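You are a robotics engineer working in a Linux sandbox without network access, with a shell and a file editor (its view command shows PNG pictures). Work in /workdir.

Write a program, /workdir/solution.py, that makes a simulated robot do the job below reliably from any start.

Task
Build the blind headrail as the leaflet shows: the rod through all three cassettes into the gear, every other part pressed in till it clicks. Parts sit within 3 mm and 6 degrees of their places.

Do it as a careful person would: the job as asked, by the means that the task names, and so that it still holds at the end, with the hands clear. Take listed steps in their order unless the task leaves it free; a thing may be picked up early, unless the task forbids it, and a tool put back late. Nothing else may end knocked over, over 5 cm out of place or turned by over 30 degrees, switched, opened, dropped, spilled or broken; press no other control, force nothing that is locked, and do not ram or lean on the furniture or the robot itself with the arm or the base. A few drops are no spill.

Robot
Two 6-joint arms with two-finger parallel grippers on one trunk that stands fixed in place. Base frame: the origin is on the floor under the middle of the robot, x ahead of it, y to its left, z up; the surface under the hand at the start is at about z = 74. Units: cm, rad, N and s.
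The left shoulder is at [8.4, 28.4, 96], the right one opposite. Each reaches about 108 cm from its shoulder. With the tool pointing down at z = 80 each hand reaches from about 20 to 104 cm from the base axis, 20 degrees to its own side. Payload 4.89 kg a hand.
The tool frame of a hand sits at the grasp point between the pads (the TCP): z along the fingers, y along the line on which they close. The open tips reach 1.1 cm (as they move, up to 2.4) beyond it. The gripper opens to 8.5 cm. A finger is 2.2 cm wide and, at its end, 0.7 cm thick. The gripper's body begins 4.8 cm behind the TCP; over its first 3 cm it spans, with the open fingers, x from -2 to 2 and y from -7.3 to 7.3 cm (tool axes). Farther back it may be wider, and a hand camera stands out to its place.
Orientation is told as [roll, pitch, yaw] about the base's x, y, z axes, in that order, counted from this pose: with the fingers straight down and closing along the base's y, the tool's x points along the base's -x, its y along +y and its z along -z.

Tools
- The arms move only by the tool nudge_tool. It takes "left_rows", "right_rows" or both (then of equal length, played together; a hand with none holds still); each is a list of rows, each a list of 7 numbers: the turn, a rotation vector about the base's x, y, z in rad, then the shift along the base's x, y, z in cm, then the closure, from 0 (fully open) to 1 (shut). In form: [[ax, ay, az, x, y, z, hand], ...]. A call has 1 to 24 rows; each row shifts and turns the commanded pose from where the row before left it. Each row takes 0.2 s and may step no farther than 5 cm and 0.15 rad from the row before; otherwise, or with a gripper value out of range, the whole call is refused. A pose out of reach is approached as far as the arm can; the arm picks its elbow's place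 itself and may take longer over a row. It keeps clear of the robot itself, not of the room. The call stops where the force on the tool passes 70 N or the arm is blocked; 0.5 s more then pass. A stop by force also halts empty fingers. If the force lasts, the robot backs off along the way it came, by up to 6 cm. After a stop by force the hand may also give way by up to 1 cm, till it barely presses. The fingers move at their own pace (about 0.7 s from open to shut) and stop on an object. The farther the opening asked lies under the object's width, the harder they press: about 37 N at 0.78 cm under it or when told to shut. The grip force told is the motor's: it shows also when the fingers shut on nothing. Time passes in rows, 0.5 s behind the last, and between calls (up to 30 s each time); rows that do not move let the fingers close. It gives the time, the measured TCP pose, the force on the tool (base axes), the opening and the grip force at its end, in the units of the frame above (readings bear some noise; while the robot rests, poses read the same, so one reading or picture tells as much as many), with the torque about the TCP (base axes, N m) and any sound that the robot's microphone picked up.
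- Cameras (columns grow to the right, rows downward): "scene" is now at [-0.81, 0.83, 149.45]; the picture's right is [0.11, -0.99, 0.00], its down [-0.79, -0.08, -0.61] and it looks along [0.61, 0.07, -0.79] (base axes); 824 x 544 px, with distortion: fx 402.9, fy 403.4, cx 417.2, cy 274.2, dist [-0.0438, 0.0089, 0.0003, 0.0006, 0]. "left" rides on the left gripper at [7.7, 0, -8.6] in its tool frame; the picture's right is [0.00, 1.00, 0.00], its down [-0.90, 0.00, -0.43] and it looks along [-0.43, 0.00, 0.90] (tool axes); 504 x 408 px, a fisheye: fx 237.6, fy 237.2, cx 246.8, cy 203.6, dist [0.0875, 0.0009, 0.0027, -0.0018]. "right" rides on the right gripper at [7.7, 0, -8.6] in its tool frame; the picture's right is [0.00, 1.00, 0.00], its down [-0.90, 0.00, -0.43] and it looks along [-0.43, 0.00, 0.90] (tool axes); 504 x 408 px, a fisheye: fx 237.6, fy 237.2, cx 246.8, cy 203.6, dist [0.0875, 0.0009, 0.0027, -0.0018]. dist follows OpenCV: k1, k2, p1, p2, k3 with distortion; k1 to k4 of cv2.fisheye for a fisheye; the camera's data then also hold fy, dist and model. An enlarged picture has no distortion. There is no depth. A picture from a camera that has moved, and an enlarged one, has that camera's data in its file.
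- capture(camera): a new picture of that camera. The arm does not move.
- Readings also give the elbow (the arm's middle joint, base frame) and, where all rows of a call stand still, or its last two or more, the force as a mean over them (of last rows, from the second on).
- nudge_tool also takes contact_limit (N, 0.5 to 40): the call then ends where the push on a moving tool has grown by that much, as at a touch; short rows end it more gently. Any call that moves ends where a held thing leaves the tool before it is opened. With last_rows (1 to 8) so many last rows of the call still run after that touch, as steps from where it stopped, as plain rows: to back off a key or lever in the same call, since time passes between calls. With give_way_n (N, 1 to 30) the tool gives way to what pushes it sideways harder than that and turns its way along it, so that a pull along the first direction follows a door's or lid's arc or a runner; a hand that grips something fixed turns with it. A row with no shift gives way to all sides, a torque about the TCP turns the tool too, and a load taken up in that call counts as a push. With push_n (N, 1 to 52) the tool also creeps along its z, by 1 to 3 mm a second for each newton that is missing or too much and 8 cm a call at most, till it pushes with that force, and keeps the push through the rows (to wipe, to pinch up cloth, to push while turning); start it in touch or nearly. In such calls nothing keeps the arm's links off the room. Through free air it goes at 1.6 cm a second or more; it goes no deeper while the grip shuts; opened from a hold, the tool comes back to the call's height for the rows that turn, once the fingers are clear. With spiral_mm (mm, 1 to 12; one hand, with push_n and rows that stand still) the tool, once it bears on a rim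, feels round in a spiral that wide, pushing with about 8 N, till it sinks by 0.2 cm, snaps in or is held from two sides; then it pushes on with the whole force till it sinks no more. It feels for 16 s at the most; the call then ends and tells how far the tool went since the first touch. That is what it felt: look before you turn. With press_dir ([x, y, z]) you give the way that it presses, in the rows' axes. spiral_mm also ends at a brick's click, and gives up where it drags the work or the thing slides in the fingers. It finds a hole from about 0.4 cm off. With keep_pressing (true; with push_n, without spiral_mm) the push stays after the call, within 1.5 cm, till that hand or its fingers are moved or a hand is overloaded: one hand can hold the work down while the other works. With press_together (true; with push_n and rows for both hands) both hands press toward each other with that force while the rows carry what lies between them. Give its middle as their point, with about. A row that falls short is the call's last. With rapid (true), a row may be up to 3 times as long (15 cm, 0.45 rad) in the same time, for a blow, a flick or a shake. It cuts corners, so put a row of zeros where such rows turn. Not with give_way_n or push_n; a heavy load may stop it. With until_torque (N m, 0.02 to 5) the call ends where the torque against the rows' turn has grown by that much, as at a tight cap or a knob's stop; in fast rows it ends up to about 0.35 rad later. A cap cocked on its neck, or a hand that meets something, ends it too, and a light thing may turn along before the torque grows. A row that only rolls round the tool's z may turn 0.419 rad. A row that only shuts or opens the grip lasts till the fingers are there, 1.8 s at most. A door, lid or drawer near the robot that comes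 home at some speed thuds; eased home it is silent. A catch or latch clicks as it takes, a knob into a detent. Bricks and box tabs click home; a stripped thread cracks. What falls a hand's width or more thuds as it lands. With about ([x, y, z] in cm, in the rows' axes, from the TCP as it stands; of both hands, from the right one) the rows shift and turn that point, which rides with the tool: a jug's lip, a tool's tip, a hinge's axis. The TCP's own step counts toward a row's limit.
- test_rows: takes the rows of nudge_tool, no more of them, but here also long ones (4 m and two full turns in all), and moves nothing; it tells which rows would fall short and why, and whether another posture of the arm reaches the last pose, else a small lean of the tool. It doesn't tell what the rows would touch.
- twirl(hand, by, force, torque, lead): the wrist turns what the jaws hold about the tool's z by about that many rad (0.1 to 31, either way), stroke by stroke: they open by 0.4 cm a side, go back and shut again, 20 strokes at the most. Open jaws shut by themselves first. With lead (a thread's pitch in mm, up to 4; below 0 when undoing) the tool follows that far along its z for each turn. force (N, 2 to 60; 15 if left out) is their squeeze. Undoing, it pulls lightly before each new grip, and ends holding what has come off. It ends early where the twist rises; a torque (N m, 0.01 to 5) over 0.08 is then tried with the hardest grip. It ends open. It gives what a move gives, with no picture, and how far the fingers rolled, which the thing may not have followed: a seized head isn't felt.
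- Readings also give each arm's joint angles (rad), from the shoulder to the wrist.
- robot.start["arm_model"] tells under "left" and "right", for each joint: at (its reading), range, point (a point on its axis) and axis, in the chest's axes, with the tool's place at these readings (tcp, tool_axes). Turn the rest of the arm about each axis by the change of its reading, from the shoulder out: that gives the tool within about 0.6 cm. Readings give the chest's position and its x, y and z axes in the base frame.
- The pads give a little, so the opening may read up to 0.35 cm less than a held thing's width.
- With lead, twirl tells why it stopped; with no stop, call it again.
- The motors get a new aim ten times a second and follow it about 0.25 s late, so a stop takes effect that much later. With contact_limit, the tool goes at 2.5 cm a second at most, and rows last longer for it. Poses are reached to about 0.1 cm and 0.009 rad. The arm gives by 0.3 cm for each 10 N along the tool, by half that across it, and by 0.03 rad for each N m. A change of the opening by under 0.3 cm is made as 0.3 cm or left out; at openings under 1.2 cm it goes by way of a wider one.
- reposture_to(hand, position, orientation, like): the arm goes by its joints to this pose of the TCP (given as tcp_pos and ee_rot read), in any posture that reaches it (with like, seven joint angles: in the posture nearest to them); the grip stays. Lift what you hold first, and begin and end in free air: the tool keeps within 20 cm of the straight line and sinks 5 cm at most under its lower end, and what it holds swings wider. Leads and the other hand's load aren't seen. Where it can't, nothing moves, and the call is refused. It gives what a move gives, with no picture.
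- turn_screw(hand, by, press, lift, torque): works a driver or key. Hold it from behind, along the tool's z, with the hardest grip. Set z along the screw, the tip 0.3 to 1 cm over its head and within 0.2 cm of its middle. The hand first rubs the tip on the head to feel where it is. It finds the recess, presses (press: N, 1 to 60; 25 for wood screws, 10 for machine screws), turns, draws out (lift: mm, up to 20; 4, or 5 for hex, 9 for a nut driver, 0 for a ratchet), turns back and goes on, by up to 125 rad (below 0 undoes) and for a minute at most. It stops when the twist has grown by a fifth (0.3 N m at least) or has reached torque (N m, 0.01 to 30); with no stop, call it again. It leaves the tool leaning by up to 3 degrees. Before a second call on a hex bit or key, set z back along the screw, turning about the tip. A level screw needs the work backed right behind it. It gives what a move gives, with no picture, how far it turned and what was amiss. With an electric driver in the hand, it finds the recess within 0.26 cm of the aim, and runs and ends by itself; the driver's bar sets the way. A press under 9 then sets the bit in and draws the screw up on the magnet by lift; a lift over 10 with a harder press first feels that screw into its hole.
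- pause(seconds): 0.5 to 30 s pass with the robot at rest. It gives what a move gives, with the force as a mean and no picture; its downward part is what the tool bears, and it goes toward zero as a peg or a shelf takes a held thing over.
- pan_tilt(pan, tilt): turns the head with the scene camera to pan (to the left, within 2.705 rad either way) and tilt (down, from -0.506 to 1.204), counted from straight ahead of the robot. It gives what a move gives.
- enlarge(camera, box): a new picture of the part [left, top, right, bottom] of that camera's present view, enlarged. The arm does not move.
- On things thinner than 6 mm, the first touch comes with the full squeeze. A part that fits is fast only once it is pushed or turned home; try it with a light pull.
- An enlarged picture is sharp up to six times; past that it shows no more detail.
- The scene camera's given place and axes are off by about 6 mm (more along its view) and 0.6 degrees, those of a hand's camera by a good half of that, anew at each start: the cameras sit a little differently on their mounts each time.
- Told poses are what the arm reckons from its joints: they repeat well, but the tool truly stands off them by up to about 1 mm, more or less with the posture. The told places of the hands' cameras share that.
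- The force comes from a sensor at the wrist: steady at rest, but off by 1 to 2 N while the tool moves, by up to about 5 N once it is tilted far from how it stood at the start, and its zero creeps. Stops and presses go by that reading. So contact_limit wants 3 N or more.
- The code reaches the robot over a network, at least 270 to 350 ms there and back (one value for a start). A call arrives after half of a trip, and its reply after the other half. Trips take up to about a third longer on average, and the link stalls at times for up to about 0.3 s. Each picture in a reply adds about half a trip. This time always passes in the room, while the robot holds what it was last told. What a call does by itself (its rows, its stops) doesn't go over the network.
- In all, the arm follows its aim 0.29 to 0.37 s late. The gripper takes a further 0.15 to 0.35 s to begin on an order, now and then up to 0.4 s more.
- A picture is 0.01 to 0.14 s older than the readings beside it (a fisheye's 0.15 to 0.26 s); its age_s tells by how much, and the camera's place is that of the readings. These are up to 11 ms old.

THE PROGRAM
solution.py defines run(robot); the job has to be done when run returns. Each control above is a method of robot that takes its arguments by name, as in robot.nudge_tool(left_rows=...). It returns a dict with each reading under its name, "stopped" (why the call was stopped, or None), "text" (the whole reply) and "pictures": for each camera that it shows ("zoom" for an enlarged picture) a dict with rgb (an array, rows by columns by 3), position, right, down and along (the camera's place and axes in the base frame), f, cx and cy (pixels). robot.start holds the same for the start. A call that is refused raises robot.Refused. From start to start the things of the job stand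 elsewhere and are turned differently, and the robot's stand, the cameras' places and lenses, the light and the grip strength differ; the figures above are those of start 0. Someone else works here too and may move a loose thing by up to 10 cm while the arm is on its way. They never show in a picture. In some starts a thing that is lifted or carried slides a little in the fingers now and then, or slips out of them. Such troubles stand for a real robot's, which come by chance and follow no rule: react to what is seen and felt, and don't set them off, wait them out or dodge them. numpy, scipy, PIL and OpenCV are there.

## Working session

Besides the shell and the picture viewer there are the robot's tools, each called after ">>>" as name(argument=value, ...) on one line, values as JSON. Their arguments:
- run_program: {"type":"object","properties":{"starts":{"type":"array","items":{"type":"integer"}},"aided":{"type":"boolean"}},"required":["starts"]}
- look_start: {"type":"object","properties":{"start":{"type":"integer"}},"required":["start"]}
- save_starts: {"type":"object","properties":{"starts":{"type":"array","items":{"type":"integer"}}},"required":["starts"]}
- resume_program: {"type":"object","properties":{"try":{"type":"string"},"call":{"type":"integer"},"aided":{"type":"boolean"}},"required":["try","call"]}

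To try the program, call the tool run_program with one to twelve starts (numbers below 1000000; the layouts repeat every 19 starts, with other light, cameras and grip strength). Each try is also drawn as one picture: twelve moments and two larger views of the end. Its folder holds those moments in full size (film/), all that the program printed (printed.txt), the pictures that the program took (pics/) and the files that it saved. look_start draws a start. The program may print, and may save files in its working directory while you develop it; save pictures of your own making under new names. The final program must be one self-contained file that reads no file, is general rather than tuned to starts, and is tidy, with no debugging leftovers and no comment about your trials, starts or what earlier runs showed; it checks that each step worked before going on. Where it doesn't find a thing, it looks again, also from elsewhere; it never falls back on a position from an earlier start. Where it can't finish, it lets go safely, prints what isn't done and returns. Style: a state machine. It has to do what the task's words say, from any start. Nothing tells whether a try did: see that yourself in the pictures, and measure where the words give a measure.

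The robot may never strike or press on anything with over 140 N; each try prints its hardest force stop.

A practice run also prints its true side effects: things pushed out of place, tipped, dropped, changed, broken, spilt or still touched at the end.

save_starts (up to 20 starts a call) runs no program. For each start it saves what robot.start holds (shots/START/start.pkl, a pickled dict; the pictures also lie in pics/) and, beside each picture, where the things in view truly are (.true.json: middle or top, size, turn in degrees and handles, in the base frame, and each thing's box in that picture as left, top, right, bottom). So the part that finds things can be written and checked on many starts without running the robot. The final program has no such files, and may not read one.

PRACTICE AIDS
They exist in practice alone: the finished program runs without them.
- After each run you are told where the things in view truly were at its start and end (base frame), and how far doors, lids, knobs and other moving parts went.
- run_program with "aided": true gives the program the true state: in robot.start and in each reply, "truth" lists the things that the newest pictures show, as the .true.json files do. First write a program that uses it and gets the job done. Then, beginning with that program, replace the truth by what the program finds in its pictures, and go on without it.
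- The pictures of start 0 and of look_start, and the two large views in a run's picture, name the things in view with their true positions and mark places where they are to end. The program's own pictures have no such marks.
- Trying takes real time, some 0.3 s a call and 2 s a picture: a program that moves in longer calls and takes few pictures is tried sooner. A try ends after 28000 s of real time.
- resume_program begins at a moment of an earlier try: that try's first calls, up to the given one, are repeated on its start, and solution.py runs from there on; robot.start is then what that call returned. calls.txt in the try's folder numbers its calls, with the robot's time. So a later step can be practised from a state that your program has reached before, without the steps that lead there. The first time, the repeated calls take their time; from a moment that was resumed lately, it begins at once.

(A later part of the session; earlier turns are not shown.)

```bash
cd /workdir && sed -n 1,380p src/j_job.py
```

```text
# ----------------------------------------------------------------------------------------------
# The job, as a state machine. Each state is a method that returns the next state.
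# ----------------------------------------------------------------------------------------------

State = enum.Enum("State", "FIND_BENCH CALIBRATE SURVEY SWEEP CHOOSE INSPECT PICK SET_DOWN INSERT LOWER PRESS REGRIP "
                           "PICK_ROD HOLD_CHANNEL FEED_ROD PUSH_ROD CHECK RECOVER PUT_BACK GIVE_UP DONE")

STEPS = ([(GEAR, GEAR_SEAT)] + [(CASSETTE, x) for x in CASSETTE_SEATS] + [(ROD, None), (PLUG, PLUG_SEAT)]
         + [(CLIP, x) for x in CLIP_SEATS])
HEAD_POSES = ((0.0, 0.88), (0.25, 0.8), (-0.25, 0.8))
CALIBRATION_VIEWS = ((0, 0), (90, 15), (150, 0), (0, 25), (-90, 15), (-150, 0))
CAMERA_SPREAD, SCENE_SPREAD = [0.4] * 3 + [0.007] * 3, [0.6] * 3 + [0.01] * 3
HAND_BOX = ((-6.0, -7.5, -24.0), (11.0, 7.5, 2.5))
ROD_TAIL_HOME, ROD_LAST_STRETCH, ROD_OVERHANG, ROD_START, FEED_END = 15.65, 19.5, 20.0, 15.3, 19.5
MAX_PRESS, TEST_PULL = 56.0, 1.2
MAX_TROUBLES, MAX_STATES = 8, 70


class Job:
    def __init__(self, robot):
        self.head, self.bench = Head(robot), Bench()
        self.arms = [Arm(robot, "left"), Arm(robot, "right")]
        self.steps, self.mounted, self.doubted = list(STEPS), [], []
        self.calibrated = False
        self.arm = self.holder = self.part = self.grasp = self.top = self.hold = self.taken_at = None
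        self.aside = self.in_seat = False
        self.troubles = self.states = 0

    def run(self, state=State.FIND_BENCH):
        while state is not State.DONE:
            self.states += 1
            if state is not State.GIVE_UP and (self.troubles > MAX_TROUBLES or self.states > MAX_STATES):
                state = State.GIVE_UP
            try:
                state = getattr(self, state.name.lower())()
            except (Trouble, self.head.robot.Refused) as trouble:
                print(f"{state.name}: {trouble}")
                self.troubles += 1
                state = State.DONE if state is State.GIVE_UP else State.RECOVER

    # Helpers for all states.

    def finish_step(self):
        self.steps.pop(0)
        self.part, self.troubles, self.states = None, 0, 0
        return State.SURVEY if self.steps else State.CHECK

    def nearest_arms(self, place):
        return sorted(self.arms, key=lambda arm: abs(arm.linkage.base[1] - place[1]))

    def obstacles(self, arm, without=None):
        return self.bench.obstacles(without) + [Obstacle(other.pose, HAND_BOX, 0.5)
                                                for other in self.arms if other is not arm]

    def park(self, arms):
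        for arm in arms:
            if distance(arm.pose, arm.home) > 1 and not arm.travel(arm.home, self.obstacles(arm)):
                arm.go(shifted(arm.aim, 8 * Z))
                if not arm.travel(arm.home, self.obstacles(arm)):
                    raise Trouble(f"the {arm.name} hand finds no way back")

    def bring(self, arm, goal, then=(), without=None):
        """Takes a hand to a pose, the other one out of its way if that is free. False if it can't."""
        if arm.room(goal, self.bench.obstacles(without)) < 0.3:
            return False
        self.park(a for a in self.arms if a not in (arm, self.holder) and not len(a.load))
        return arm.travel(goal, self.obstacles(arm, without), then)

    def peer_at(self, arm, place, yaw, lean, away):
        """Brings a hand's camera to look at a place. False if it can't."""
        goal = arm.vantage(place, yaw, lean, away)
        return arm.room(goal, self.bench.obstacles()) > 1.5 and self.bring(arm, goal)

    def round_rail(self, x, reach, top=WALL_TOP):
        """Points round a stretch of the channel."""
        return apply(self.bench.channel, corners(((x - reach, -3.0, 0), (x + reach, 3.0, top))))

    def measure_channel(self, view):
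        """The channel's pose as a close view shows it."""
        channel = find_rail(view, self.bench.rail, self.bench.channel)
        if channel is None:
            raise Trouble("the channel isn't where it was")
        self.bench.channel = self.bench.level(channel)
        return channel

    def check_grip(self, low, high):
        if not low - 0.4 < self.arm.opening < high + 0.3:
            raise Trouble(f"the {self.arm.name} hand doesn't hold what it should")

    def look_at_part(self, arm, T):
        """An enlarged picture of the chosen part, which should be at T."""
        half = self.part.kind.half + 1
        return arm.look(apply(T, corners((-half, half))))

    def measure_hold(self):
        """Looks how the part sits in the hand now."""
        arm, kind = self.arm, self.part.kind
        self.check_grip(min(self.grasp.width, kind.grip_width), self.grasp.width)
        view = self.look_at_part(arm, arm.pose @ self.hold)
        T = find_held(view, kind.shape, view.tool @ self.hold)
        if support([view], kind.shape, T) < 0.35:
            raise Trouble(f"the {kind.name} doesn't show in the hand")
        self.hold, self.part.pose = inv(view.tool) @ T, T
        arm.carry(kind.box, self.hold)

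    # Getting to know the bench.

    def find_bench(self):
        bench = self.bench
        self.park(self.arms)
        for pan, tilt in HEAD_POSES:
            self.head.turn_to(pan, tilt)
            view = self.head.overview()
            board = find_board(view)
            channel = None if board is None else find_channel(view, CHANNEL, board, 30)
            if channel is not None:
                bench.board, bench.leaflet = board, find_leaflet(view, board)
                bench.channel = bench.level(channel)
                return State.CALIBRATE
        raise Trouble("the board with the channel doesn't show")

    def calibrate(self):
        """Each hand looks at its end of the channel from all round; that also sets the cameras right."""
        bench, found, darkness = self.bench, [], {}
        for arm, end in zip(self.arms, (-1, 1)):
            target, views = apply(bench.channel, (13 * end, 0, 1.5)), []
            for yaw, lean in CALIBRATION_VIEWS:
                if self.peer_at(arm, target, yaw, lean, 23):
                    views.append(arm.look(self.round_rail(13 * end, 9)))
            if len(views) < 3:
                raise Trouble(f"the {arm.name} hand can't get round the channel")
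            arm.correction, (channel,) = adjust(
                views, [(CHANNEL, bench.channel, [2, 2, 0.05, 0.001, 0.001, 0.03])], CAMERA_SPREAD,
                [(0.25, 3.0), (0.15, 0.9), (0.1, 0), (0.06, 0)])
            if min(support([view], CHANNEL, channel) for view in views) < 0.4:
                raise Trouble("the pictures of the channel don't agree")
            bench.channel = bench.level(channel)
            found.append(channel)
            darkness[end] = floor_darkness(views, channel, end)
        if distance(*found) > 0.7:
            raise Trouble("the channel has moved")
        bench.channel = bench.level(pose(unit(found[0][:3, :3] + found[1][:3, :3]), (found[0] + found[1])[:3, 3] / 2))
        if darkness[1] > darkness[-1]:
            bench.channel = turned(bench.channel, Z, 180)

        self.park(self.arms)
        views = self.head.tiles(bench.board)
        self.head.correction, (bench.board, channel) = adjust(
            views, [(BOARD, bench.board, [1.5, 1.5, 0.01, 1e-4, 1e-4, 0.02]),
                    (CHANNEL, bench.channel, [0.05, 0.05, 0.01, 1e-4, 1e-4, 1e-3])], SCENE_SPREAD,
            [(0.25, 3.5), (0.15, 0.6), (0.12, 0)])
        if support(views, CHANNEL, channel) < 0.35:
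            raise Trouble("the channel has moved")
        self.calibrated = True
        return State.SURVEY

    def missing_kinds(self):
        return [kind for kind in KINDS if sum(k is kind for k, _ in self.steps)
                > sum(p.kind is kind for p in self.bench.loose)]

    def add_parts(self, views, any_side):
        """Looks for the parts that are unaccounted for."""
        bench = self.bench
        masked = bench.known() + [(p.pose, p.kind.box) for p in bench.loose]
        found = find_parts(views, bench.board, masked, self.missing_kinds(), any_side)
        for part in sorted(found, key=lambda p: 0.15 * sum(overlap(p, d) for d in self.doubted) - p.score):
            if part.kind in self.missing_kinds() and not any(overlap(part, p) for p in bench.loose):
                bench.loose.append(part)

    def survey(self):
        """With both hands out of the way, brings the knowledge of the bench up to date."""
        bench = self.bench
        self.park(self.arms)
        overview, views = self.head.overview(), self.head.tiles(bench.board)
        if support([overview], LEAFLET, bench.leaflet) < 0.7:
            bench.leaflet = find_leaflet(overview, bench.board)
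        poses = [bench.channel, find_channel(overview, bench.rail, bench.channel, 30)]
        poses = [refine(views, bench.rail, T, ON_BOARD, (0.3, 0.2, 0.12)) for T in poses if T is not None]
        channel = max(poses, key=lambda T: merit(views, bench.rail, T))
        before, threaded = bench.channel, self.in_seat and self.steps[0][0] is ROD
        if distance(channel, before) > 0.4 or turn_between(channel, before) > 1:
            bench.channel = bench.level(channel)
        for view in views:
            view.blinds = bench.blinds()
        if threaded:
            bench.rod = bench.channel @ inv(before) @ bench.rod
        elif (ROD, None) in self.steps:
            bench.rod = find_rod(views, bench.board)
        bench.loose = [part for part in bench.loose if still_there(views, part)]
        for any_side in (False, True) * (not self.in_seat):
            if self.missing_kinds() and (not any_side or CLIP in self.missing_kinds()):
                self.add_parts(views, any_side)
        return State.HOLD_CHANNEL if threaded else State.PRESS if self.in_seat else State.CHOOSE

    def sweep(self):
        """Looks all over the table with the hands' cameras for what the next step needs."""
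        bench, kind = self.bench, self.steps[0][0]
        for x, y in itertools.product((-50, -25, 0, 25, 50), (-6, 16, 38)):
            place = apply(bench.board, (x, y, 0))
            arm = self.nearest_arms(place)[0]
            if self.peer_at(arm, place, heading(place * (0, 1, 0) + (60, 0, 0)), 0, 36):
                view = arm.look(place + corners(((-17, -17, 0), (17, 17, 0))))
                view.blinds += bench.blinds()
                if kind is ROD:
                    bench.rod = find_rod([view], bench.board)
                else:
                    self.add_parts([view], True)
            if bench.rod is not None if kind is ROD else any(p.kind is kind for p in bench.loose):
                return State.CHOOSE
        raise Trouble(f"the {name_of(kind)} doesn't show anywhere")

    def choose(self):
        bench = self.bench
        kind, seat = self.steps[0]
        self.aside = kind is ROD
        if kind is ROD:
            if bench.rod is None:
                return State.SWEEP
            zones = [Obstacle(bench.channel, ROD_RUN_UP), Obstacle(bench.rod, ((-6, -2.5, -2), (6, 2.5, 4)))]
            parts = [p for p in bench.loose if clearance(placed(p.pose, spheres_in(p.kind.box, 1, 0)), zones) < 0.1]
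            if not parts:
                return State.PICK_ROD
        else:
            parts = [p for p in bench.loose if p.kind is kind]
            if not parts:
                return State.SWEEP
        near = apply(bench.channel, (seat or 0) * X)
        self.part = min(parts, key=lambda p: (not p.sure, np.linalg.norm(p.place - near)))
        return State.PICK if self.part.sure else State.INSPECT

    # Handling the parts.

    def inspect(self):
        """Looks closely at the chosen part, till it is clear how it lies."""
        bench, part, kind = self.bench, self.part, self.part.kind
        level = part.pose[:3, 2] if abs(part.up @ Z) < 0.5 else part.pose[:3, 0]
        yaws = sorted(((heading(level) + a + 180) % 360 - 180 for a in (45, 135, 225, 315)), key=abs)
        views, poses, best = [], [], None
        sights = [(yaw, 20, 19) for yaw in yaws] + [(yaw, 0, 22) for yaw in yaws + [0]]
        if kind is PLUG:
            sights.insert(1, (0, -25, 18))
        for arm, sight in itertools.product(self.nearest_arms(part.place), sights):
            if not self.peer_at(arm, part.place, *sight):
                continue
            views.append(arm.look(part.place + corners(cube(np.linalg.norm(kind.half) + 0.3))))
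            views[-1].blinds += bench.blinds()
            poses += find_near(views[-1], kind, kind.ups, part.place, bench.board, LOOSE)[:3]
            poses = [refine(views, kind.shape, T, LOOSE, (0.2, 0.12, 0.08)) for T in poses]
            best = max(poses, key=lambda T: merit(views, kind.shape, T), default=None)
            if best is not None and support(views, kind.shape, best) > 0.5:
                best, sureness = way_up(views, kind, best)
                if sureness > 20 and len(views) >= 2 or len(views) == 5:
                    break
            else:
                best = None
                if len(views) >= (3 if poses else 2):
                    break
        if best is None:
            bench.loose.remove(part)
            self.doubted.append(part)
            raise Trouble(f"no {kind.name} shows where one was seen")
        part.pose, part.sure = best, True
        return State.PICK

    def pick(self):
        bench, part, kind = self.bench, self.part, self.part.kind
        options = picks(bench, self.nearest_arms(part.place), part, self.aside)
        tried = list(itertools.islice(options, max(self.troubles - 1, 0)))
        for arm, grasp, top in itertools.chain(itertools.islice(options, 16), tried):
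            at = part.pose @ grasp.tool
            if self.bring(arm, backed_off(at), [at]):
                break
        else:
            return self.make_room()
        arm.set_opening(grasp.opening)
        view = self.look_at_part(arm, part.pose)
        view.blinds += bench.blinds()
        T = find_again(view, kind.shape, part.pose, 1.5, 18, [0.5, 0.5, 0.1, 0.03, 0.03, 0.1])
        T = settle(view, kind, T, bench.board)
        if support([view], kind.shape, T) < 0.45 or distance(T, part.pose) > 1.0:
            part.sure = False
            return State.INSPECT
        part.pose, at = T, T @ grasp.tool
        if arm.room(at, bench.obstacles(part), grasp.opening) < 0.03:
            return State.PICK
        self.arm, self.grasp, self.top, self.taken_at = arm, grasp, top, at
        part.sure = False
        self.take()
        bench.loose.remove(part)
        arm.go(shifted(arm.aim, LIFT * Z), 1.0)
        return State.INSERT if top is None else State.SET_DOWN

    def take(self):
        """From its place behind the chosen grasp, the hand closes in on the part and grips it."""
        arm, kind, grasp = self.arm, self.part.kind, self.grasp
        at = self.part.pose @ grasp.tool
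        if any(arm.steer(backed_off(at, way), step, 6) for way, step in ((3.5, 0.5), (0, 0.4))):
            if distance(arm.pose, at) > 0.3:
                raise Trouble(f"the hand met something on its way to the {kind.name}")
        self.hold = inv(grasp.tool)
        arm.set_opening(0)
        self.check_grip(min(grasp.width, kind.grip_width), grasp.width)
        arm.carry(kind.box, self.hold)

    def make_room(self):
        """Where the hand can't get at a part, its nearest neighbour is put aside."""
        others = [p for p in self.bench.loose if p is not self.part and distance(p.pose, self.part.pose) < 10]
        self.part.sure = False
        if not others:
            raise Trouble(f"the hand can't get at the {self.part.kind.name}")
        self.part, self.aside = min(others, key=lambda p: distance(p.pose, self.part.pose)), True
        return State.INSPECT

    def set_down(self):
        """Puts the held part down on a free spot, with the wanted side on top if that can be done."""
        bench, arm, part = self.bench, self.arm, self.part
        grasp = Grasp(inv(self.hold), self.grasp.width, self.grasp.width + 1.4)
        tops = [self.top] * (self.top is not None) + [nearest_axis(-grasp.tool[:3, 2])]
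        options = (T for top in tops for T in itertools.islice(placings(bench, arm, part, grasp, top), 12))
        for T in options:
            at = T @ grasp.tool
            if self.bring(arm, shifted(at, 5 * Z), [at]):
                break
        else:
            raise Trouble(f"there is no place for the {part.kind.name}")
        arm.go(shifted(at, 2 * Z))
        self.measure_hold()
        at = T @ inv(self.hold)
        if arm.room(at, bench.obstacles(), grasp.opening) < 0.03:
            arm.go(shifted(arm.aim, 3 * Z))
            return State.SET_DOWN
        if not arm.steer(shifted(at, 0.4 * Z), 0.4, 5):
            arm.steer(shifted(at, -0.5 * Z), 0.08, 3)
        part.pose = shifted(T, (arm.pose[:3, 3] - at[:3, 3]) * (1, 1, 0))
        part.sure = abs(arm.pose[2, 3] - at[2, 3]) < 0.6
        arm.let_go(grasp.opening)
        bench.loose.append(part)
        arm.go(backed_off(arm.aim), 1.0)
        return State.CHOOSE

    def seat(self):
        """The present step's seat in the channel's frame, and the way along x to the free side."""
        kind, x = self.steps[0]
        return pose(None, (x, 0, kind.seat_height)), 1 if x <= 0 else -1

    def measure_seat(self, part_pose):
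        """The channel's pose, from a look at the stretch by the seat, past a part at this pose."""
        seat, inward = self.seat()
        view = self.arm.look(self.round_rail(seat[0, 3] + 5.0 * inward, 7.5, 4.5))
        view.blinds.append((part_pose, [np.add(box, [[-0.05], [0.05]]) for box in self.part.kind.shape.solid]))
        return self.measure_channel(view)

    def insert(self):
        """Lowers the held part into its seat, by what one picture shows of both, and lets go."""
        bench, arm, kind = self.bench, self.arm, self.part.kind
        seat, inward = self.seat()
        seat = max(kind.twins(seat), key=lambda T: inward * (T @ inv(self.hold))[0, 0])
        rim = WALL_TOP + kind.half[2] - kind.seat_height
        channel = bench.channel

        def at(height, along=kind.entry_shift, across=0.0):
            return channel @ shifted(seat, (along, across, height)) @ inv(self.hold)

        def descend(goal, step, limit):
            return arm.steer(goal, step, limit, apply(self.hold, -kind.half * Z))

        if not self.bring(arm, at(rim + 3.3), [at(0)]):
            raise Trouble(f"the hand finds no way to the {kind.name}'s seat")
        self.measure_hold()
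        if self.grip_is_poor():
            self.top = Z
            return State.SET_DOWN
        channel = self.measure_seat(self.part.pose)
        arm.clicked = False
        for across in (0, 0, 0.05, -0.05, 0, 0.1, -0.1, 0, 0.16, -0.16):
            descend(at(rim + 0.9), 0.5, 6)
            if across == 0:
                self.measure_hold()
                channel = self.measure_seat(self.part.pose)
            if not any(descend(at(rim + h, across=across), 0.12, 4) for h in (0.55, 0.2, -0.7)):
```

```bash
cd /workdir && sed -n 380,740p src/j_job.py; cat src/z_run.py exp/full.py exp/logger.py
```

```text
            if not any(descend(at(rim + h, across=across), 0.12, 4) for h in (0.55, 0.2, -0.7)):
                break
        else:
            raise Trouble(f"the {kind.name} doesn't go into the channel")
        return State.LOWER

    def lower(self):
        """Takes the held part down to its seat and lets go. A tight one is pushed in while it is held."""
        arm, kind, channel = self.arm, self.part.kind, self.bench.channel

        def height():
            return (inv(channel) @ arm.pose @ self.hold)[2, 3] - kind.seat_height

        if kind.tight:
            arm.press(arm.pose[2, 3] - height() - 0.35, MAX_PRESS)
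        else:
            for _ in range(4):
                if height() > 0.9:
                    arm.move(shifted(arm.aim, (0.7 - height()) * Z), 0.2, contact_limit=6)
            if kind.entry_shift:
                arm.move(shifted(arm.aim, -0.9 * kind.entry_shift * channel[:3, 0] - 0.1 * Z), 0.12, contact_limit=4)
            for _ in range(3):
                arm.move(shifted(arm.aim, -(height() + 0.3) * Z), 0.1, contact_limit=6)
                if height() < 0.4:
                    break
        self.part.pose, self.in_seat = arm.pose @ self.hold, True
        arm.let_go(arm.opening + 1.2)
        arm.go(shifted(arm.aim, 5.5 * Z), 1.0)
        return State.PRESS

    def grip_is_poor(self):
        """Whether the part has slid so that the fingers would meet the channel or hold it askew."""
        kind = self.part.kind
        tips = apply(inv(self.hold), [(x, 0, tip_reach(kind.grip_width)) for x in (-1.1, 1.1)])
        too_deep = kind is not CLIP and tips[:, 2].min() + kind.seat_height < WALL_TOP - 0.15
        return too_deep or angle(self.hold[:3, 2], -Z) > 20

    def pressing_pose(self):
        kind, (seat, inward) = self.part.kind, self.seat()
        top = apply(seat, (0.8 * kind.grip_shift, 0, kind.half[2]))
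        return self.bench.channel @ grasp_at(top, -Z, -inward * Y, kind.press_opening, 0).tool

    def measure_seating(self):
        """Looks at the part in the channel. Returns its pose against its seat."""
        bench, arm, kind = self.bench, self.arm, self.part.kind
        seat = self.seat()[0]
        channel = self.measure_seat(bench.channel @ seat)
        view = self.look_at_part(arm, channel @ seat)
        view.blinds.append((channel, bench.rail.boxes))
        self.part.pose = find_held(view, kind.shape, channel @ seat)
        if support([view], kind.shape, self.part.pose) < 0.35:
            self.in_seat = False
            raise Trouble(f"the {kind.name} doesn't show in its seat")
        return inv(channel @ seat) @ self.part.pose

    def press(self):
        """Presses the part home with the fingertips, till it clicks, and looks whether it sits."""
        arm, kind = self.arm, self.part.kind
        above = shifted(self.pressing_pose(), 4.5 * Z)
        if distance(arm.pose, above) > 3 and not self.bring(arm, above):
            raise Trouble(f"the hand finds no way to the {kind.name}")
        off = self.measure_seating()
        for _ in range(2):
            if arm.clicked or abs(off[0, 3]) > 0.8 or off[2, 3] > 1.9 or turn_between(off, pose()) > 15:
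                break
            touch = self.pressing_pose()
            arm.set_opening(kind.press_opening)
            arm.steer(shifted(touch, (max(off[2, 3], 0) + 1.2) * Z), 0.5)
            arm.press(touch[2, 3] - 0.4, MAX_PRESS)
            arm.go(shifted(arm.aim, 1.5 * Z), 0.5)
            arm.asked_opening = kind.grip_width + 1.8
            arm.go(shifted(touch, 4.5 * Z))
            off = self.measure_seating()
        self.in_seat = False
        if arm.clicked or kind.tight and is_seated(off):
            return self.finish_part()
        self.troubles += 1
        return State.REGRIP

    def finish_part(self):
        kind, seat = self.part.kind, self.seat()[0]
        self.bench.mount(kind.shape, kind.box, seat[:3, 3])
        self.mounted.append((kind, seat))
        return self.finish_step()

    def regrip(self):
        """Grips a part that hasn't clicked. A tight one is stood upright where it is, any other pulled."""
        arm, part, kind = self.arm, self.part, self.part.kind
        self.grasp = min(mounting_grasps(kind)[:2], key=lambda g: turn_between(part.pose @ g.tool, arm.pose))
        seat = max(kind.twins(self.bench.channel @ self.seat()[0]), key=lambda T: T[:3, 0] @ part.pose[:3, 0])
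        arm.set_opening(self.grasp.opening)
        self.take()
        if kind.tight:
            foot = apply(part.pose, -kind.half * Z) - apply(seat, -kind.half * Z)
            arm.go(shifted(seat, foot * Z) @ inv(self.hold), 0.4)
            return State.LOWER
        if not self.lifts_channel():
            arm.go(shifted(arm.aim, (LIFT - TEST_PULL) * Z), 1.0)
            return State.INSERT
        arm.move(shifted(arm.aim, -TEST_PULL * Z), 0.2, contact_limit=6)
        arm.let_go(arm.opening + 1.2)
        arm.go(shifted(arm.aim, 5.5 * Z), 1.0)
        return self.finish_part() if is_seated(self.measure_seating()) else State.PRESS

    def lifts_channel(self):
        """Pulls the held part up a little, and looks whether the channel comes with it."""
        bench, arm = self.bench, self.arm
        seat, inward = self.seat()
        arm.go(shifted(arm.aim, TEST_PULL * Z), 0.2)
        view = arm.look(self.round_rail(seat[0, 3] + 5.0 * inward, 7.5, 5.5))
        view.blinds.append((view.tool @ self.hold, [self.part.kind.box]))
        poses = [refine([view], bench.rail, shifted(bench.channel, up * Z), [0.3, 0.3, 0.3, 0.01, 0.03, 0.02])
                 for up in np.linspace(0, TEST_PULL, 4)]
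        channel = max(poses, key=lambda T: merit([view], bench.rail, T))
        return (channel @ seat - bench.channel @ seat)[2, 3] > 0.5 * TEST_PULL

    # The rod.

    def rod_at(self, channel, tip, height=ROD_HEIGHT, across=0.0):
        """The tool's pose that puts the held rod along the channel, with its tip at this x."""
        return channel @ pose(None, (tip + ROD_HALF_LENGTH, across, height)) @ inv(self.hold)

    def measure_rod(self, own, channel):
        """Looks how the rod sits in the hand now, with the hand's camera and the scene camera."""
        arm = self.arm
        self.check_grip(2 * ROD_HALF_WIDTH + 0.1, 2 * ROD_HALF_WIDTH)
        expected = own.tool @ self.hold
        scene = self.head.look(np.vstack([apply(expected, corners(np.array(ROD_BOX) + [[-2], [2]])),
                                          self.round_rail(12, 6)]))
        scene.blinds = [(a.pose, hand_blind(a.opening) + [((-6, -5, -30), (10, 5, -8))]) for a in self.arms]
        seen = refine([scene], self.bench.rail, channel, [0.3, 0.3, 0.01, 1e-4, 1e-4, 1e-3], (0.3, 0.2, 0.12))
        scene.pose = shifted(scene.pose, channel[:3, 3] - seen[:3, 3])
        scene.blinds.append((channel, self.bench.rail.boxes))
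        T = find_held_rod(own, scene, expected)
        if support([scene], ROD, T) < 0.3:
            raise Trouble("the rod doesn't show in the hand")
        self.hold = inv(own.tool) @ T
        arm.carry(ROD_BOX, self.hold)

    def pick_rod(self):
        bench = self.bench
        rod = max((bench.rod, turned(bench.rod, Z, 180)), key=lambda T: T[:3, 0] @ bench.channel[:3, 0])
        arm = self.arm = self.nearest_arms(apply(bench.channel, 35 * X))[0]
        for overhang, gap in itertools.product(ROD_OVERHANG + np.array([0, -1, 1, -2, 2]), (1.0, 0.5)):
            tips = np.array([overhang - ROD_HALF_LENGTH, 0, -0.35])
            tips[2] = max(tips[2], ground(bench.board, apply(rod, tips)) + 0.17 - apply(rod, tips * X)[2])
            grasp = grasp_at(tips, -Z, Y, 2 * ROD_HALF_WIDTH, gap)
            at = rod @ grasp.tool
            if has_room(arm, at, grasp, bench.obstacles(ROD)) and self.bring(arm, backed_off(at), [at]):
                break
        else:
            raise Trouble("the hand can't get at the rod")
        arm.set_opening(grasp.opening)
        view = arm.look(apply(rod, corners(((tips[0] - 14, -2, 0), (tips[0] + 3, 2, 0)))))
        view.blinds += bench.blinds()
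        rod = find_again(view, ROD, rod, 1.2, 2.4, [0.5, 0.5, 0.03, 0.001, 0.001, 0.02])
        rod = shifted(rod, rod[:3, 0] * ((bench.rod[:3, 3] - rod[:3, 3]) @ rod[:3, 0]))
        if support([view], ROD, rod) < 0.4:
            raise Trouble("the rod isn't where it was")
        at = rod @ grasp.tool
        if any(arm.steer(backed_off(at, way), step, 6) for way, step in ((2.5, 0.5), (0, 0.3))):
            if distance(arm.pose, at) > 0.2:
                raise Trouble("the hand met something on its way to the rod")
        self.part, self.grasp, self.hold, self.taken_at = None, grasp, inv(arm.pose) @ rod, at
        self.hold[1, 3] -= apply(self.hold, tips * X)[1]
        arm.set_opening(0)
        self.check_grip(2 * ROD_HALF_WIDTH + 0.1, 2 * ROD_HALF_WIDTH)
        arm.carry(ROD_BOX, self.hold)
        bench.rod = None
        arm.go(shifted(arm.aim, LIFT * Z), 1.0)
        if not self.bring(arm, self.rod_at(bench.channel, ROD_START, 7.5)):
            raise Trouble("the hand finds no way to the channel's end")
        return State.HOLD_CHANNEL

    def hold_channel(self):
        """The other hand grips the channel, which is loose, near the gear."""
        bench = self.bench
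        arm = next(a for a in self.arms if a is not self.arm)
        for x in (-14.5, -12, -9.5, -16.5, -7.5):
            grasp = grasp_at(np.array([x, 0, 1.8]), -Z, -Y, 2 * CHANNEL_HALF_WIDTH, 0.7)
            at = bench.channel @ grasp.tool
            if has_room(arm, at, grasp, bench.obstacles(CHANNEL)) and self.bring(arm, backed_off(at), [at]):
                break
        else:
            raise Trouble("the hand can't get at the channel")
        arm.set_opening(grasp.opening)
        self.measure_channel(arm.look(self.round_rail(x + 5, 8, 5.0)))
        at = bench.channel @ grasp.tool
        if any(arm.steer(backed_off(at, way), 0.4, 6) for way in (3.5, 0)):
            raise Trouble("the hand met something on its way to the channel")
        self.holder = arm
        arm.set_opening(0)
        if abs(arm.opening - grasp.width) > 0.4:
            raise Trouble("the hand doesn't hold the channel")
        return State.FEED_ROD if len(self.arm.load) else State.PUSH_ROD

    def feed_rod(self):
        """Threads the rod into the cassettes, as far as the fingers can go."""
        arm = self.arm
        arm.go(self.rod_at(self.bench.channel, 1.0, 7.5))
        view = arm.look(self.round_rail(14, 7, 7.5))
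        view.blinds.append((view.tool @ self.hold, [np.array(ROD_BOX) + [[-0.1], [0.1]]]))
        channel = self.measure_channel(view)
        view.blinds.pop()
        self.measure_rod(view, channel)
        arm.go(self.rod_at(channel, ROD_START, 7.5))
        if any(arm.steer(self.rod_at(channel, ROD_START, h), 0.5, 5) for h in (4.0, ROD_HEIGHT)):
            raise Trouble("the rod met something on its way down")
        self.measure_rod(arm.look(apply(arm.pose @ self.hold, corners(((-9, -1.5, 0), (4, 1.5, 0))))), channel)
        mouth, rest = CASSETTE_SEATS[-1] + CASSETTE.half[0], arm.force

        def advance(tip, step, limit):
            in_mouth = apply(self.hold, (max(mouth - 1.0 - tip, 0) - ROD_HALF_LENGTH) * X)
            return arm.steer(self.rod_at(channel, tip, ROD_HEIGHT + up, across), step, limit, in_mouth)

        for up, across in ((0, 0), (0.22, 0), (-0.22, 0), (0, 0.22), (0, -0.22), (0.4, 0), (-0.4, 0)):
            if not any(advance(mouth + ahead, 0.15, 5) for ahead in (1.0, 0.4, -1.5)):
                break
            arm.go(self.rod_at(channel, mouth + 1.0, ROD_HEIGHT + up, across), 0.3)
        else:
            raise Trouble("the rod doesn't find the cassette's hole")
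        stops = 0
        while (left := apply(inv(channel), arm.pose[:3, 3])[0] - FEED_END) > 0.2 and stops < 4:
            _, sideways, upward = (arm.force - rest) @ channel[:3, :3]
            across, up = np.clip((across + 0.05 * sideways, up + 0.05 * upward), -0.6, 0.6)
            tip = apply(inv(channel) @ arm.pose @ self.hold, -ROD_HALF_LENGTH * X)[0]
            stops += advance(tip - min(left, 3.0), 0.2, 8)
            self.bench.rod, self.in_seat = arm.pose @ self.hold, True
            self.check_grip(2 * ROD_HALF_WIDTH + 0.1, 2 * ROD_HALF_WIDTH)
        arm.let_go(2.0)
        arm.go(shifted(arm.aim, 4 * Z), 0.8)
        return State.PUSH_ROD

    def measure_rail_end(self):
        """Measures the channel anew by its open end, past the rod."""
        bench = self.bench
        view = self.arm.look(self.round_rail(13.5, 6))
        view.blinds.append((bench.rod, [np.add(ROD_BOX, [[-0.15], [0.15]])]))
        self.measure_channel(view)

    def rod_tail(self):
        """Looks at the rod's free end from above it. Returns where that is along the channel."""
        bench, arm = self.bench, self.arm
        tail = apply(inv(bench.channel) @ bench.rod, ROD_HALF_LENGTH * X)
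        arm.set_opening(4.0)
        if not self.bring(arm, bench.channel @ grasp_at(tail + (2.5, 0, 4.0), -Z, Y, 0, 0).tool):
            raise Trouble("the hand finds no way to the rod's end")
        view = arm.look(apply(bench.channel, tail + corners(((-6, -2.5, 0), (4, 2.5, 1)))))
        view.blinds.append((bench.channel, bench.rail.boxes))
        rod = slide_rod(view, bench.rod, 3.0)
        bench.rod = refine([view], ROD, rod, [0.2, 0.2, 0.1, 0.002, 0.004, 0.004], (0.3, 0.15, 0.08), rod)
        if tail[0] < ROD_LAST_STRETCH:
            self.measure_rail_end()
        return apply(inv(bench.channel) @ bench.rod, ROD_HALF_LENGTH * X)[0]

    def push_rod(self):
        """Pushes the rod's free end with the side of the shut fingers, till it is inside the channel."""
        bench, arm = self.bench, self.arm

        def behind(tail, height=0.0):
            tips = np.array([tail + PAD_HALF_WIDTH, 0, ROD_HEIGHT - 0.6 + height])
            return bench.channel @ grasp_at(tips, -Z, Y, 0, 0).tool

        tail = self.rod_tail()
        for limit in (8, 14, 20):
            arm.set_opening(0)
            if any(arm.steer(behind(tail + 0.8, height), 0.5, 5) for height in (2.5, 0)):
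                raise Trouble("the fingers don't get behind the rod")
            for goal in [x for x in (26.0, ROD_LAST_STRETCH, 17.6) if x < tail] + [ROD_TAIL_HOME - 0.03]:
                stopped = arm.steer(behind(goal), 0.3 if goal > 17 else 0.12, limit)
                tail = apply(inv(bench.channel), arm.pose[:3, 3])[0] - PAD_HALF_WIDTH
                bench.rod = bench.channel @ pose(None, (tail - ROD_HALF_LENGTH, 0, ROD_HEIGHT))
                if stopped:
                    break
                if goal == ROD_LAST_STRETCH:
                    self.measure_rail_end()
            arm.go(behind(tail + 0.5), 0.3)
            arm.go(behind(tail + 0.5, 4.0), 0.8)
            tail = self.rod_tail()
            if tail < ROD_TAIL_HOME + 0.2:
                bench.rod, self.in_seat = None, False
                bench.mount(ROD, ROD_BOX, (tail - ROD_HALF_LENGTH, 0, ROD_HEIGHT))
                self.release_channel()
                return self.finish_step()
        raise Trouble("the rod doesn't go home")

    def release_channel(self):
        if self.holder:
            arm, self.holder = self.holder, None
            arm.let_go(arm.opening + 1.4)
            arm.go(shifted(arm.aim, APPROACH * Z), 1.0)

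    # The end, and what to do about trouble.

    def check(self):
        self.park(self.arms)
        view = self.head.look(self.round_rail(0, 20, 5.0))
        channel = refine([view], self.bench.rail, self.bench.channel, ON_BOARD, (0.3, 0.2, 0.12))
        view.blinds = [(channel, CHANNEL.boxes)]
        for kind, seat in self.mounted:
            if support([view], kind.shape, channel @ seat) < 0.25 and not looks_like(view, kind, channel @ seat):
                print(f"Clicked in, but not seen in the last picture: a {kind.name}.")
        print("The headrail is built.")
        return State.DONE

    def recover(self):
        """Gets the hands clear. What one of them still holds goes back to where it was taken."""
        for arm in self.arms:
            if arm is self.holder or distance(arm.pose, arm.home) < 1:
                continue
            if len(arm.load) and arm.opening > 0.2 and not self.in_seat:
                arm.move(shifted(arm.aim, max(self.bench.board[2, 3] + 13 - arm.aim[2, 3], 0) * Z), 0.8)
            else:
                arm.let_go(arm.opening + 1.2)
                arm.move(backed_off(arm.aim, 4), 0.8)
                arm.move(shifted(arm.aim, 4 * Z))
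        self.release_channel()
        if any(len(arm.load) for arm in self.arms):
            return State.PUT_BACK
        return State.SURVEY if self.calibrated else State.FIND_BENCH

    def put_back(self):
        arm = self.arm
        if not any(self.bring(arm, shifted(self.taken_at, up * Z)) for up in (LIFT, 2 * LIFT)):
            print(f"The {arm.name} hand finds no way back, and puts down what it holds where it is.")
        self.lay_down(arm)
        return State.SURVEY

    def lay_down(self, arm):
        """Lowers what a hand holds till something bears it, and lets go."""
        lowest = placed(arm.aim, np.vstack([arm.load, hand_spheres(round(arm.opening, 1))]))[:, 2].min()
        arm.move(shifted(arm.aim, (self.bench.board[2, 3] - 2.5 - lowest) * Z), 0.25, contact_limit=3)
        arm.let_go(arm.opening + 1.2)
        arm.move(backed_off(arm.aim), 1.0)

    def give_up(self):
        print("Not done: " + ", ".join(name_of(kind) for kind, _ in self.steps) + ".")
        for arm in self.arms:
            if len(arm.load):
                self.lay_down(arm)
        self.release_channel()
        self.park(self.arms)
        return State.DONE


def is_seated(off):
    return distance(off, pose()) < 0.27 and turn_between(off, pose()) < 5


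def name_of(kind):
    return "rod" if kind is ROD else kind.name


def run(robot):
    Job(robot).run()
# dev harness: traces, checkpoints
_SHARED={'GEAR':GEAR,'CASSETTE':CASSETTE,'PLUG':PLUG,'CLIP':CLIP,'ROD':ROD,'CHANNEL':CHANNEL,'BOARD':BOARD,'LEAFLET':LEAFLET,**{k.name:k.shape for k in KINDS}}
_CLS={c.__name__:c for c in (Job,Arm,Head,Bench,Part,Grasp,Shape,Linkage)}
def _freeze(o,memo):
    for k,v in _SHARED.items():
        if o is v: return ('@shared',k)
    if isinstance(o,Logged): return ('@robot',)
    if isinstance(o,View): return ('@view',o.n,o.told,o.pose,o.f,o.centre,[(T,[np.array(b) for b in bx]) for T,bx in o.blinds],getattr(o,'tool',None))
    if type(o).__name__ in _CLS:
        if id(o) in memo: return ('@ref',id(o))
        memo.add(id(o));return ('@obj',type(o).__name__,id(o),{k:_freeze(v,memo) for k,v in o.__dict__.items()})
    if isinstance(o,(list,tuple)): return ('@seq',isinstance(o,list),[_freeze(v,memo) for v in o])
    if isinstance(o,dict): return {k:(np.zeros(np.shape(v)[:2]+(0,)) if k=='rgb' else _freeze(v,memo)) for k,v in o.items()}
    if isinstance(o,enum.Enum): return o.name
    return o
def _thaw(o,memo,robot,load=None):
    t=lambda v:_thaw(v,memo,robot,load)
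    if isinstance(o,dict): return {k:t(v) for k,v in o.items()}
    if isinstance(o,tuple):
        if o[0]=='@shared': return _SHARED[o[1]]
        if o[0]=='@robot': return robot
        if o[0]=='@ref': return memo[o[1]]
        if o[0]=='@view': return load(o)
        if o[0]=='@seq': return (list if o[1] else tuple)(t(v) for v in o[2])
        x=memo[o[2]]=object.__new__(_CLS[o[1]]);x.__dict__.update(t(o[3]));return x
    return o
def _pp(T):
    return 'None' if T is None else '%s x%s z%s'%(np.round(T[:3,3],2),np.round(T[:3,0],2),np.round(T[:3,2],2))
PATCH=None
def run(robot,resume=None):
    resume=RESUME
    ck=None
    if resume:
        f=open('/workdir/runs/%s/ck.pkl'%resume[0],'rb')
        while ck is None or ck[0]!=resume[1]: ck=_pk.load(f)
    R=Logged(robot,resume[1] if resume else 0)
    trace=open('trace.pkl','wb');cks=open('ck.pkl','wb');G=globals()
    init=View.__init__
    def vinit(s,picture,*a,**k): init(s,picture,*a,**k);s.n=picture.get('n')
    View.__init__=vinit
    def near(T,name):
        c=[t for t in R.truth if name in t['name']]
        if not c or T is None: return ''
        t=min(c,key=lambda t:np.linalg.norm(T[:3,3]-t['centre']));return 'TRUE d=%s yaw %s tilt %s'%(np.round(T[:3,3]-t['centre'],2),t['yaw'],t['tilt'])
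    def nm(shape): return next((k.name for k in KINDS if k.shape is shape),'rod' if shape is ROD else 'channel')
    depth=[0]
    def wrap(name,say):
        f=G[name]
        def g(*a,**k):
            fa=_freeze(a,set()) if not depth[0] else None
            depth[0]+=1;t0=_time.process_time()
            try: r=f(*a,**k)
            finally: depth[0]-=1
            if not depth[0]:
                _pk.dump((R.n,name,fa,_freeze(r,set()),R.truth),trace);trace.flush()
                log('  >',name,'%.1fs'%(_time.process_time()-t0),say(r,*a))
            return r
        G[name]=g
    wrap('find_held',lambda r,v,s,T:'%s sup %.2f moved %s %.1fdeg %s'%(nm(s),support([v],s,r),np.round(v.tool[:3,:3].T@(r-T)[:3,3],2),turn_between(r,T),near(r,nm(s))))
    wrap('find_again',lambda r,v,s,T,*a:'%s sup %.2f moved %s %.1fdeg %s'%(nm(s),support([v],s,r),np.round((r-T)[:3,3],2),turn_between(r,T),near(r,nm(s))))
    wrap('find_rail',lambda r,v,s,T:'None' if r is None else 'sup %.2f marks %.2f moved %s %.2fdeg %s'%(support([v],s,r),support([v],s.crosswise(),r),np.round((r-T)[:3,3],2),heading(r[:3,0])-heading(T[:3,0]),near(shifted(r,1.7*Z),'channel')))
    wrap('find_near',lambda r,v,k,*a:'%s %s'%(k.name,[round(support([v],k.shape,T),2) for T in r[:4]]))
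    wrap('way_up',lambda r,V,k,T:'%s sure %.0f sup %.2f %s %s'%(k.name,r[1],support(V,k.shape,r[0]),_pp(r[0]),near(r[0],k.name)))
    wrap('find_parts',lambda r,*a:[(p.kind.name,round(p.score,2),near(p.pose,p.kind.name)[5:28]) for p in r[:10]])
    wrap('find_rod',lambda r,*a:near(r,'rod'))
    wrap('find_held_rod',lambda r,o,s,T:'sup %.2f %.2f moved %s %s %s'%(support([o],ROD,r),support([s],ROD,r),np.round((r-T)[:3,3],2),np.round(np.degrees(rotvec(r@inv(T))),2),near(r,'rod')))
    wrap('slide_rod',lambda r,V,T,*a:'%s %s'%(np.round((r-T)[:3,3],2),near(r,'rod')))
    wrap('floor_darkness',lambda r,*a:r)
    wrap('adjust',lambda r,V,th,*a:'cor %s %s sup %s %s'%(r[0][:3,3],np.degrees(rotvec(r[0])),[round(support([v],th[-1][0],r[1][-1]),2) for v in V],near(shifted(r[1][-1],1.7*Z),'channel')))
    t00=_time.time()
    def state_wrap(st):
        f=getattr(Job,st.name.lower())
        def g(job):
            _pk.dump((R.n,st.name,_freeze(job,set())),cks);cks.flush()
            log('==',st.name,'call',R.n,'t',R.time,'real %d'%(_time.time()-t00),name_of(job.steps[0][0]) if job.steps else '',_pp(job.part.pose) if job.part else '')
            if STOP and STOP(job,st): return State.DONE
            r=f(job)
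            return r
        setattr(Job,st.name.lower(),g)
    ms=Job.measure_seating
    def ms2(job):
        r=ms(job);c=[t for t in R.truth if 'channel' in t['name']];p=[t for t in R.truth if job.part.kind.name in t['name']]
        tr=''
        if c and p:
            C=pose(rot(Z,c[0]['yaw']),np.subtract(c[0]['centre'],(0,0,1.7)));q=[apply(inv(C@job.seat()[0]),t['centre']) for t in p];k=int(np.argmin(np.linalg.norm(q,axis=1)));tr='%s tilt %s'%(np.round(q[k],2),p[k]['tilt'])
        log('  > seating',np.round(r[:3,3],2),np.round(np.degrees(rotvec(r)),1),'clicked',job.arm.clicked,'TRUE',tr);return r
    Job.measure_seating=ms2
    for st in State:
        if st is not State.DONE: state_wrap(st)
    if PATCH: PATCH()
    if ck:
        job=_thaw(ck[2],{},R);job.run(State[ck[1]])
    else: Job(R).run()
    log('END real %d'%(_time.time()-t00),'t',R.time,'calls',R.n)


import pickle as _pk, time as _time, io as _io, os as _os, builtins as _bi
np.set_printoptions(precision=3,suppress=True,linewidth=200)
_L=open('out.txt','w')
def log(*a): _L.write(' '.join(map(str,a))+'\n');_L.flush()
def print(*a): log('PRINT',*a);_bi.print(*a)
class Logged:
    """dev only: records calls"""
    def __init__(s,r,n=0):
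        s.r=r;s.start=r.start;s.Refused=r.Refused;s.n=n;s.truth={};s.note(r.start);s.time=0
    def note(s,rep):
        if rep.get('truth'): s.truth=rep['truth']
    def __getattr__(s,name):
        if name.startswith('__'): raise AttributeError(name)
        def call(**kw):
            try: rep=getattr(s.r,name)(**kw)
            except s.r.Refused as e:
                s.n+=1;log('   REFUSED',name,e);raise
            s.n+=1;s.note(rep);s.time=rep.get('time',s.time)
            for p in rep.get('pictures',{}).values(): p['n']=s.n
            extra=[l[:90] for l in rep['text'].split('\n') if not l.startswith(('left_','right_','time','chest','head','left joints','right joints','stopped in'))]
            if name=='nudge_tool':
                h='left' if 'left_rows' in kw else 'right';st=rep['stopped'] or ''
                st='CONTACT' if 'as much as was asked' in st else st[:160]
                log(f'   [{s.n}] t={rep.get("time")}',h[0],len(kw[h+'_rows']),kw.get('contact_limit',''),rep[h+'_tcp_pos'],rep[h+'_ee_rot'],'F',rep[h+'_wrist_force'],'w',rep[h+'_grip_width'],st,extra or '')
            elif name=='test_rows':
                if 'would fall short' in rep['text']: log(f'   [{s.n}] test',rep['text'][:160].replace('\n',' '))
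            else: log(f'   [{s.n}]',name,kw.get('camera',''),extra if name not in('enlarge','capture') else '')
            return rep
        return call
```

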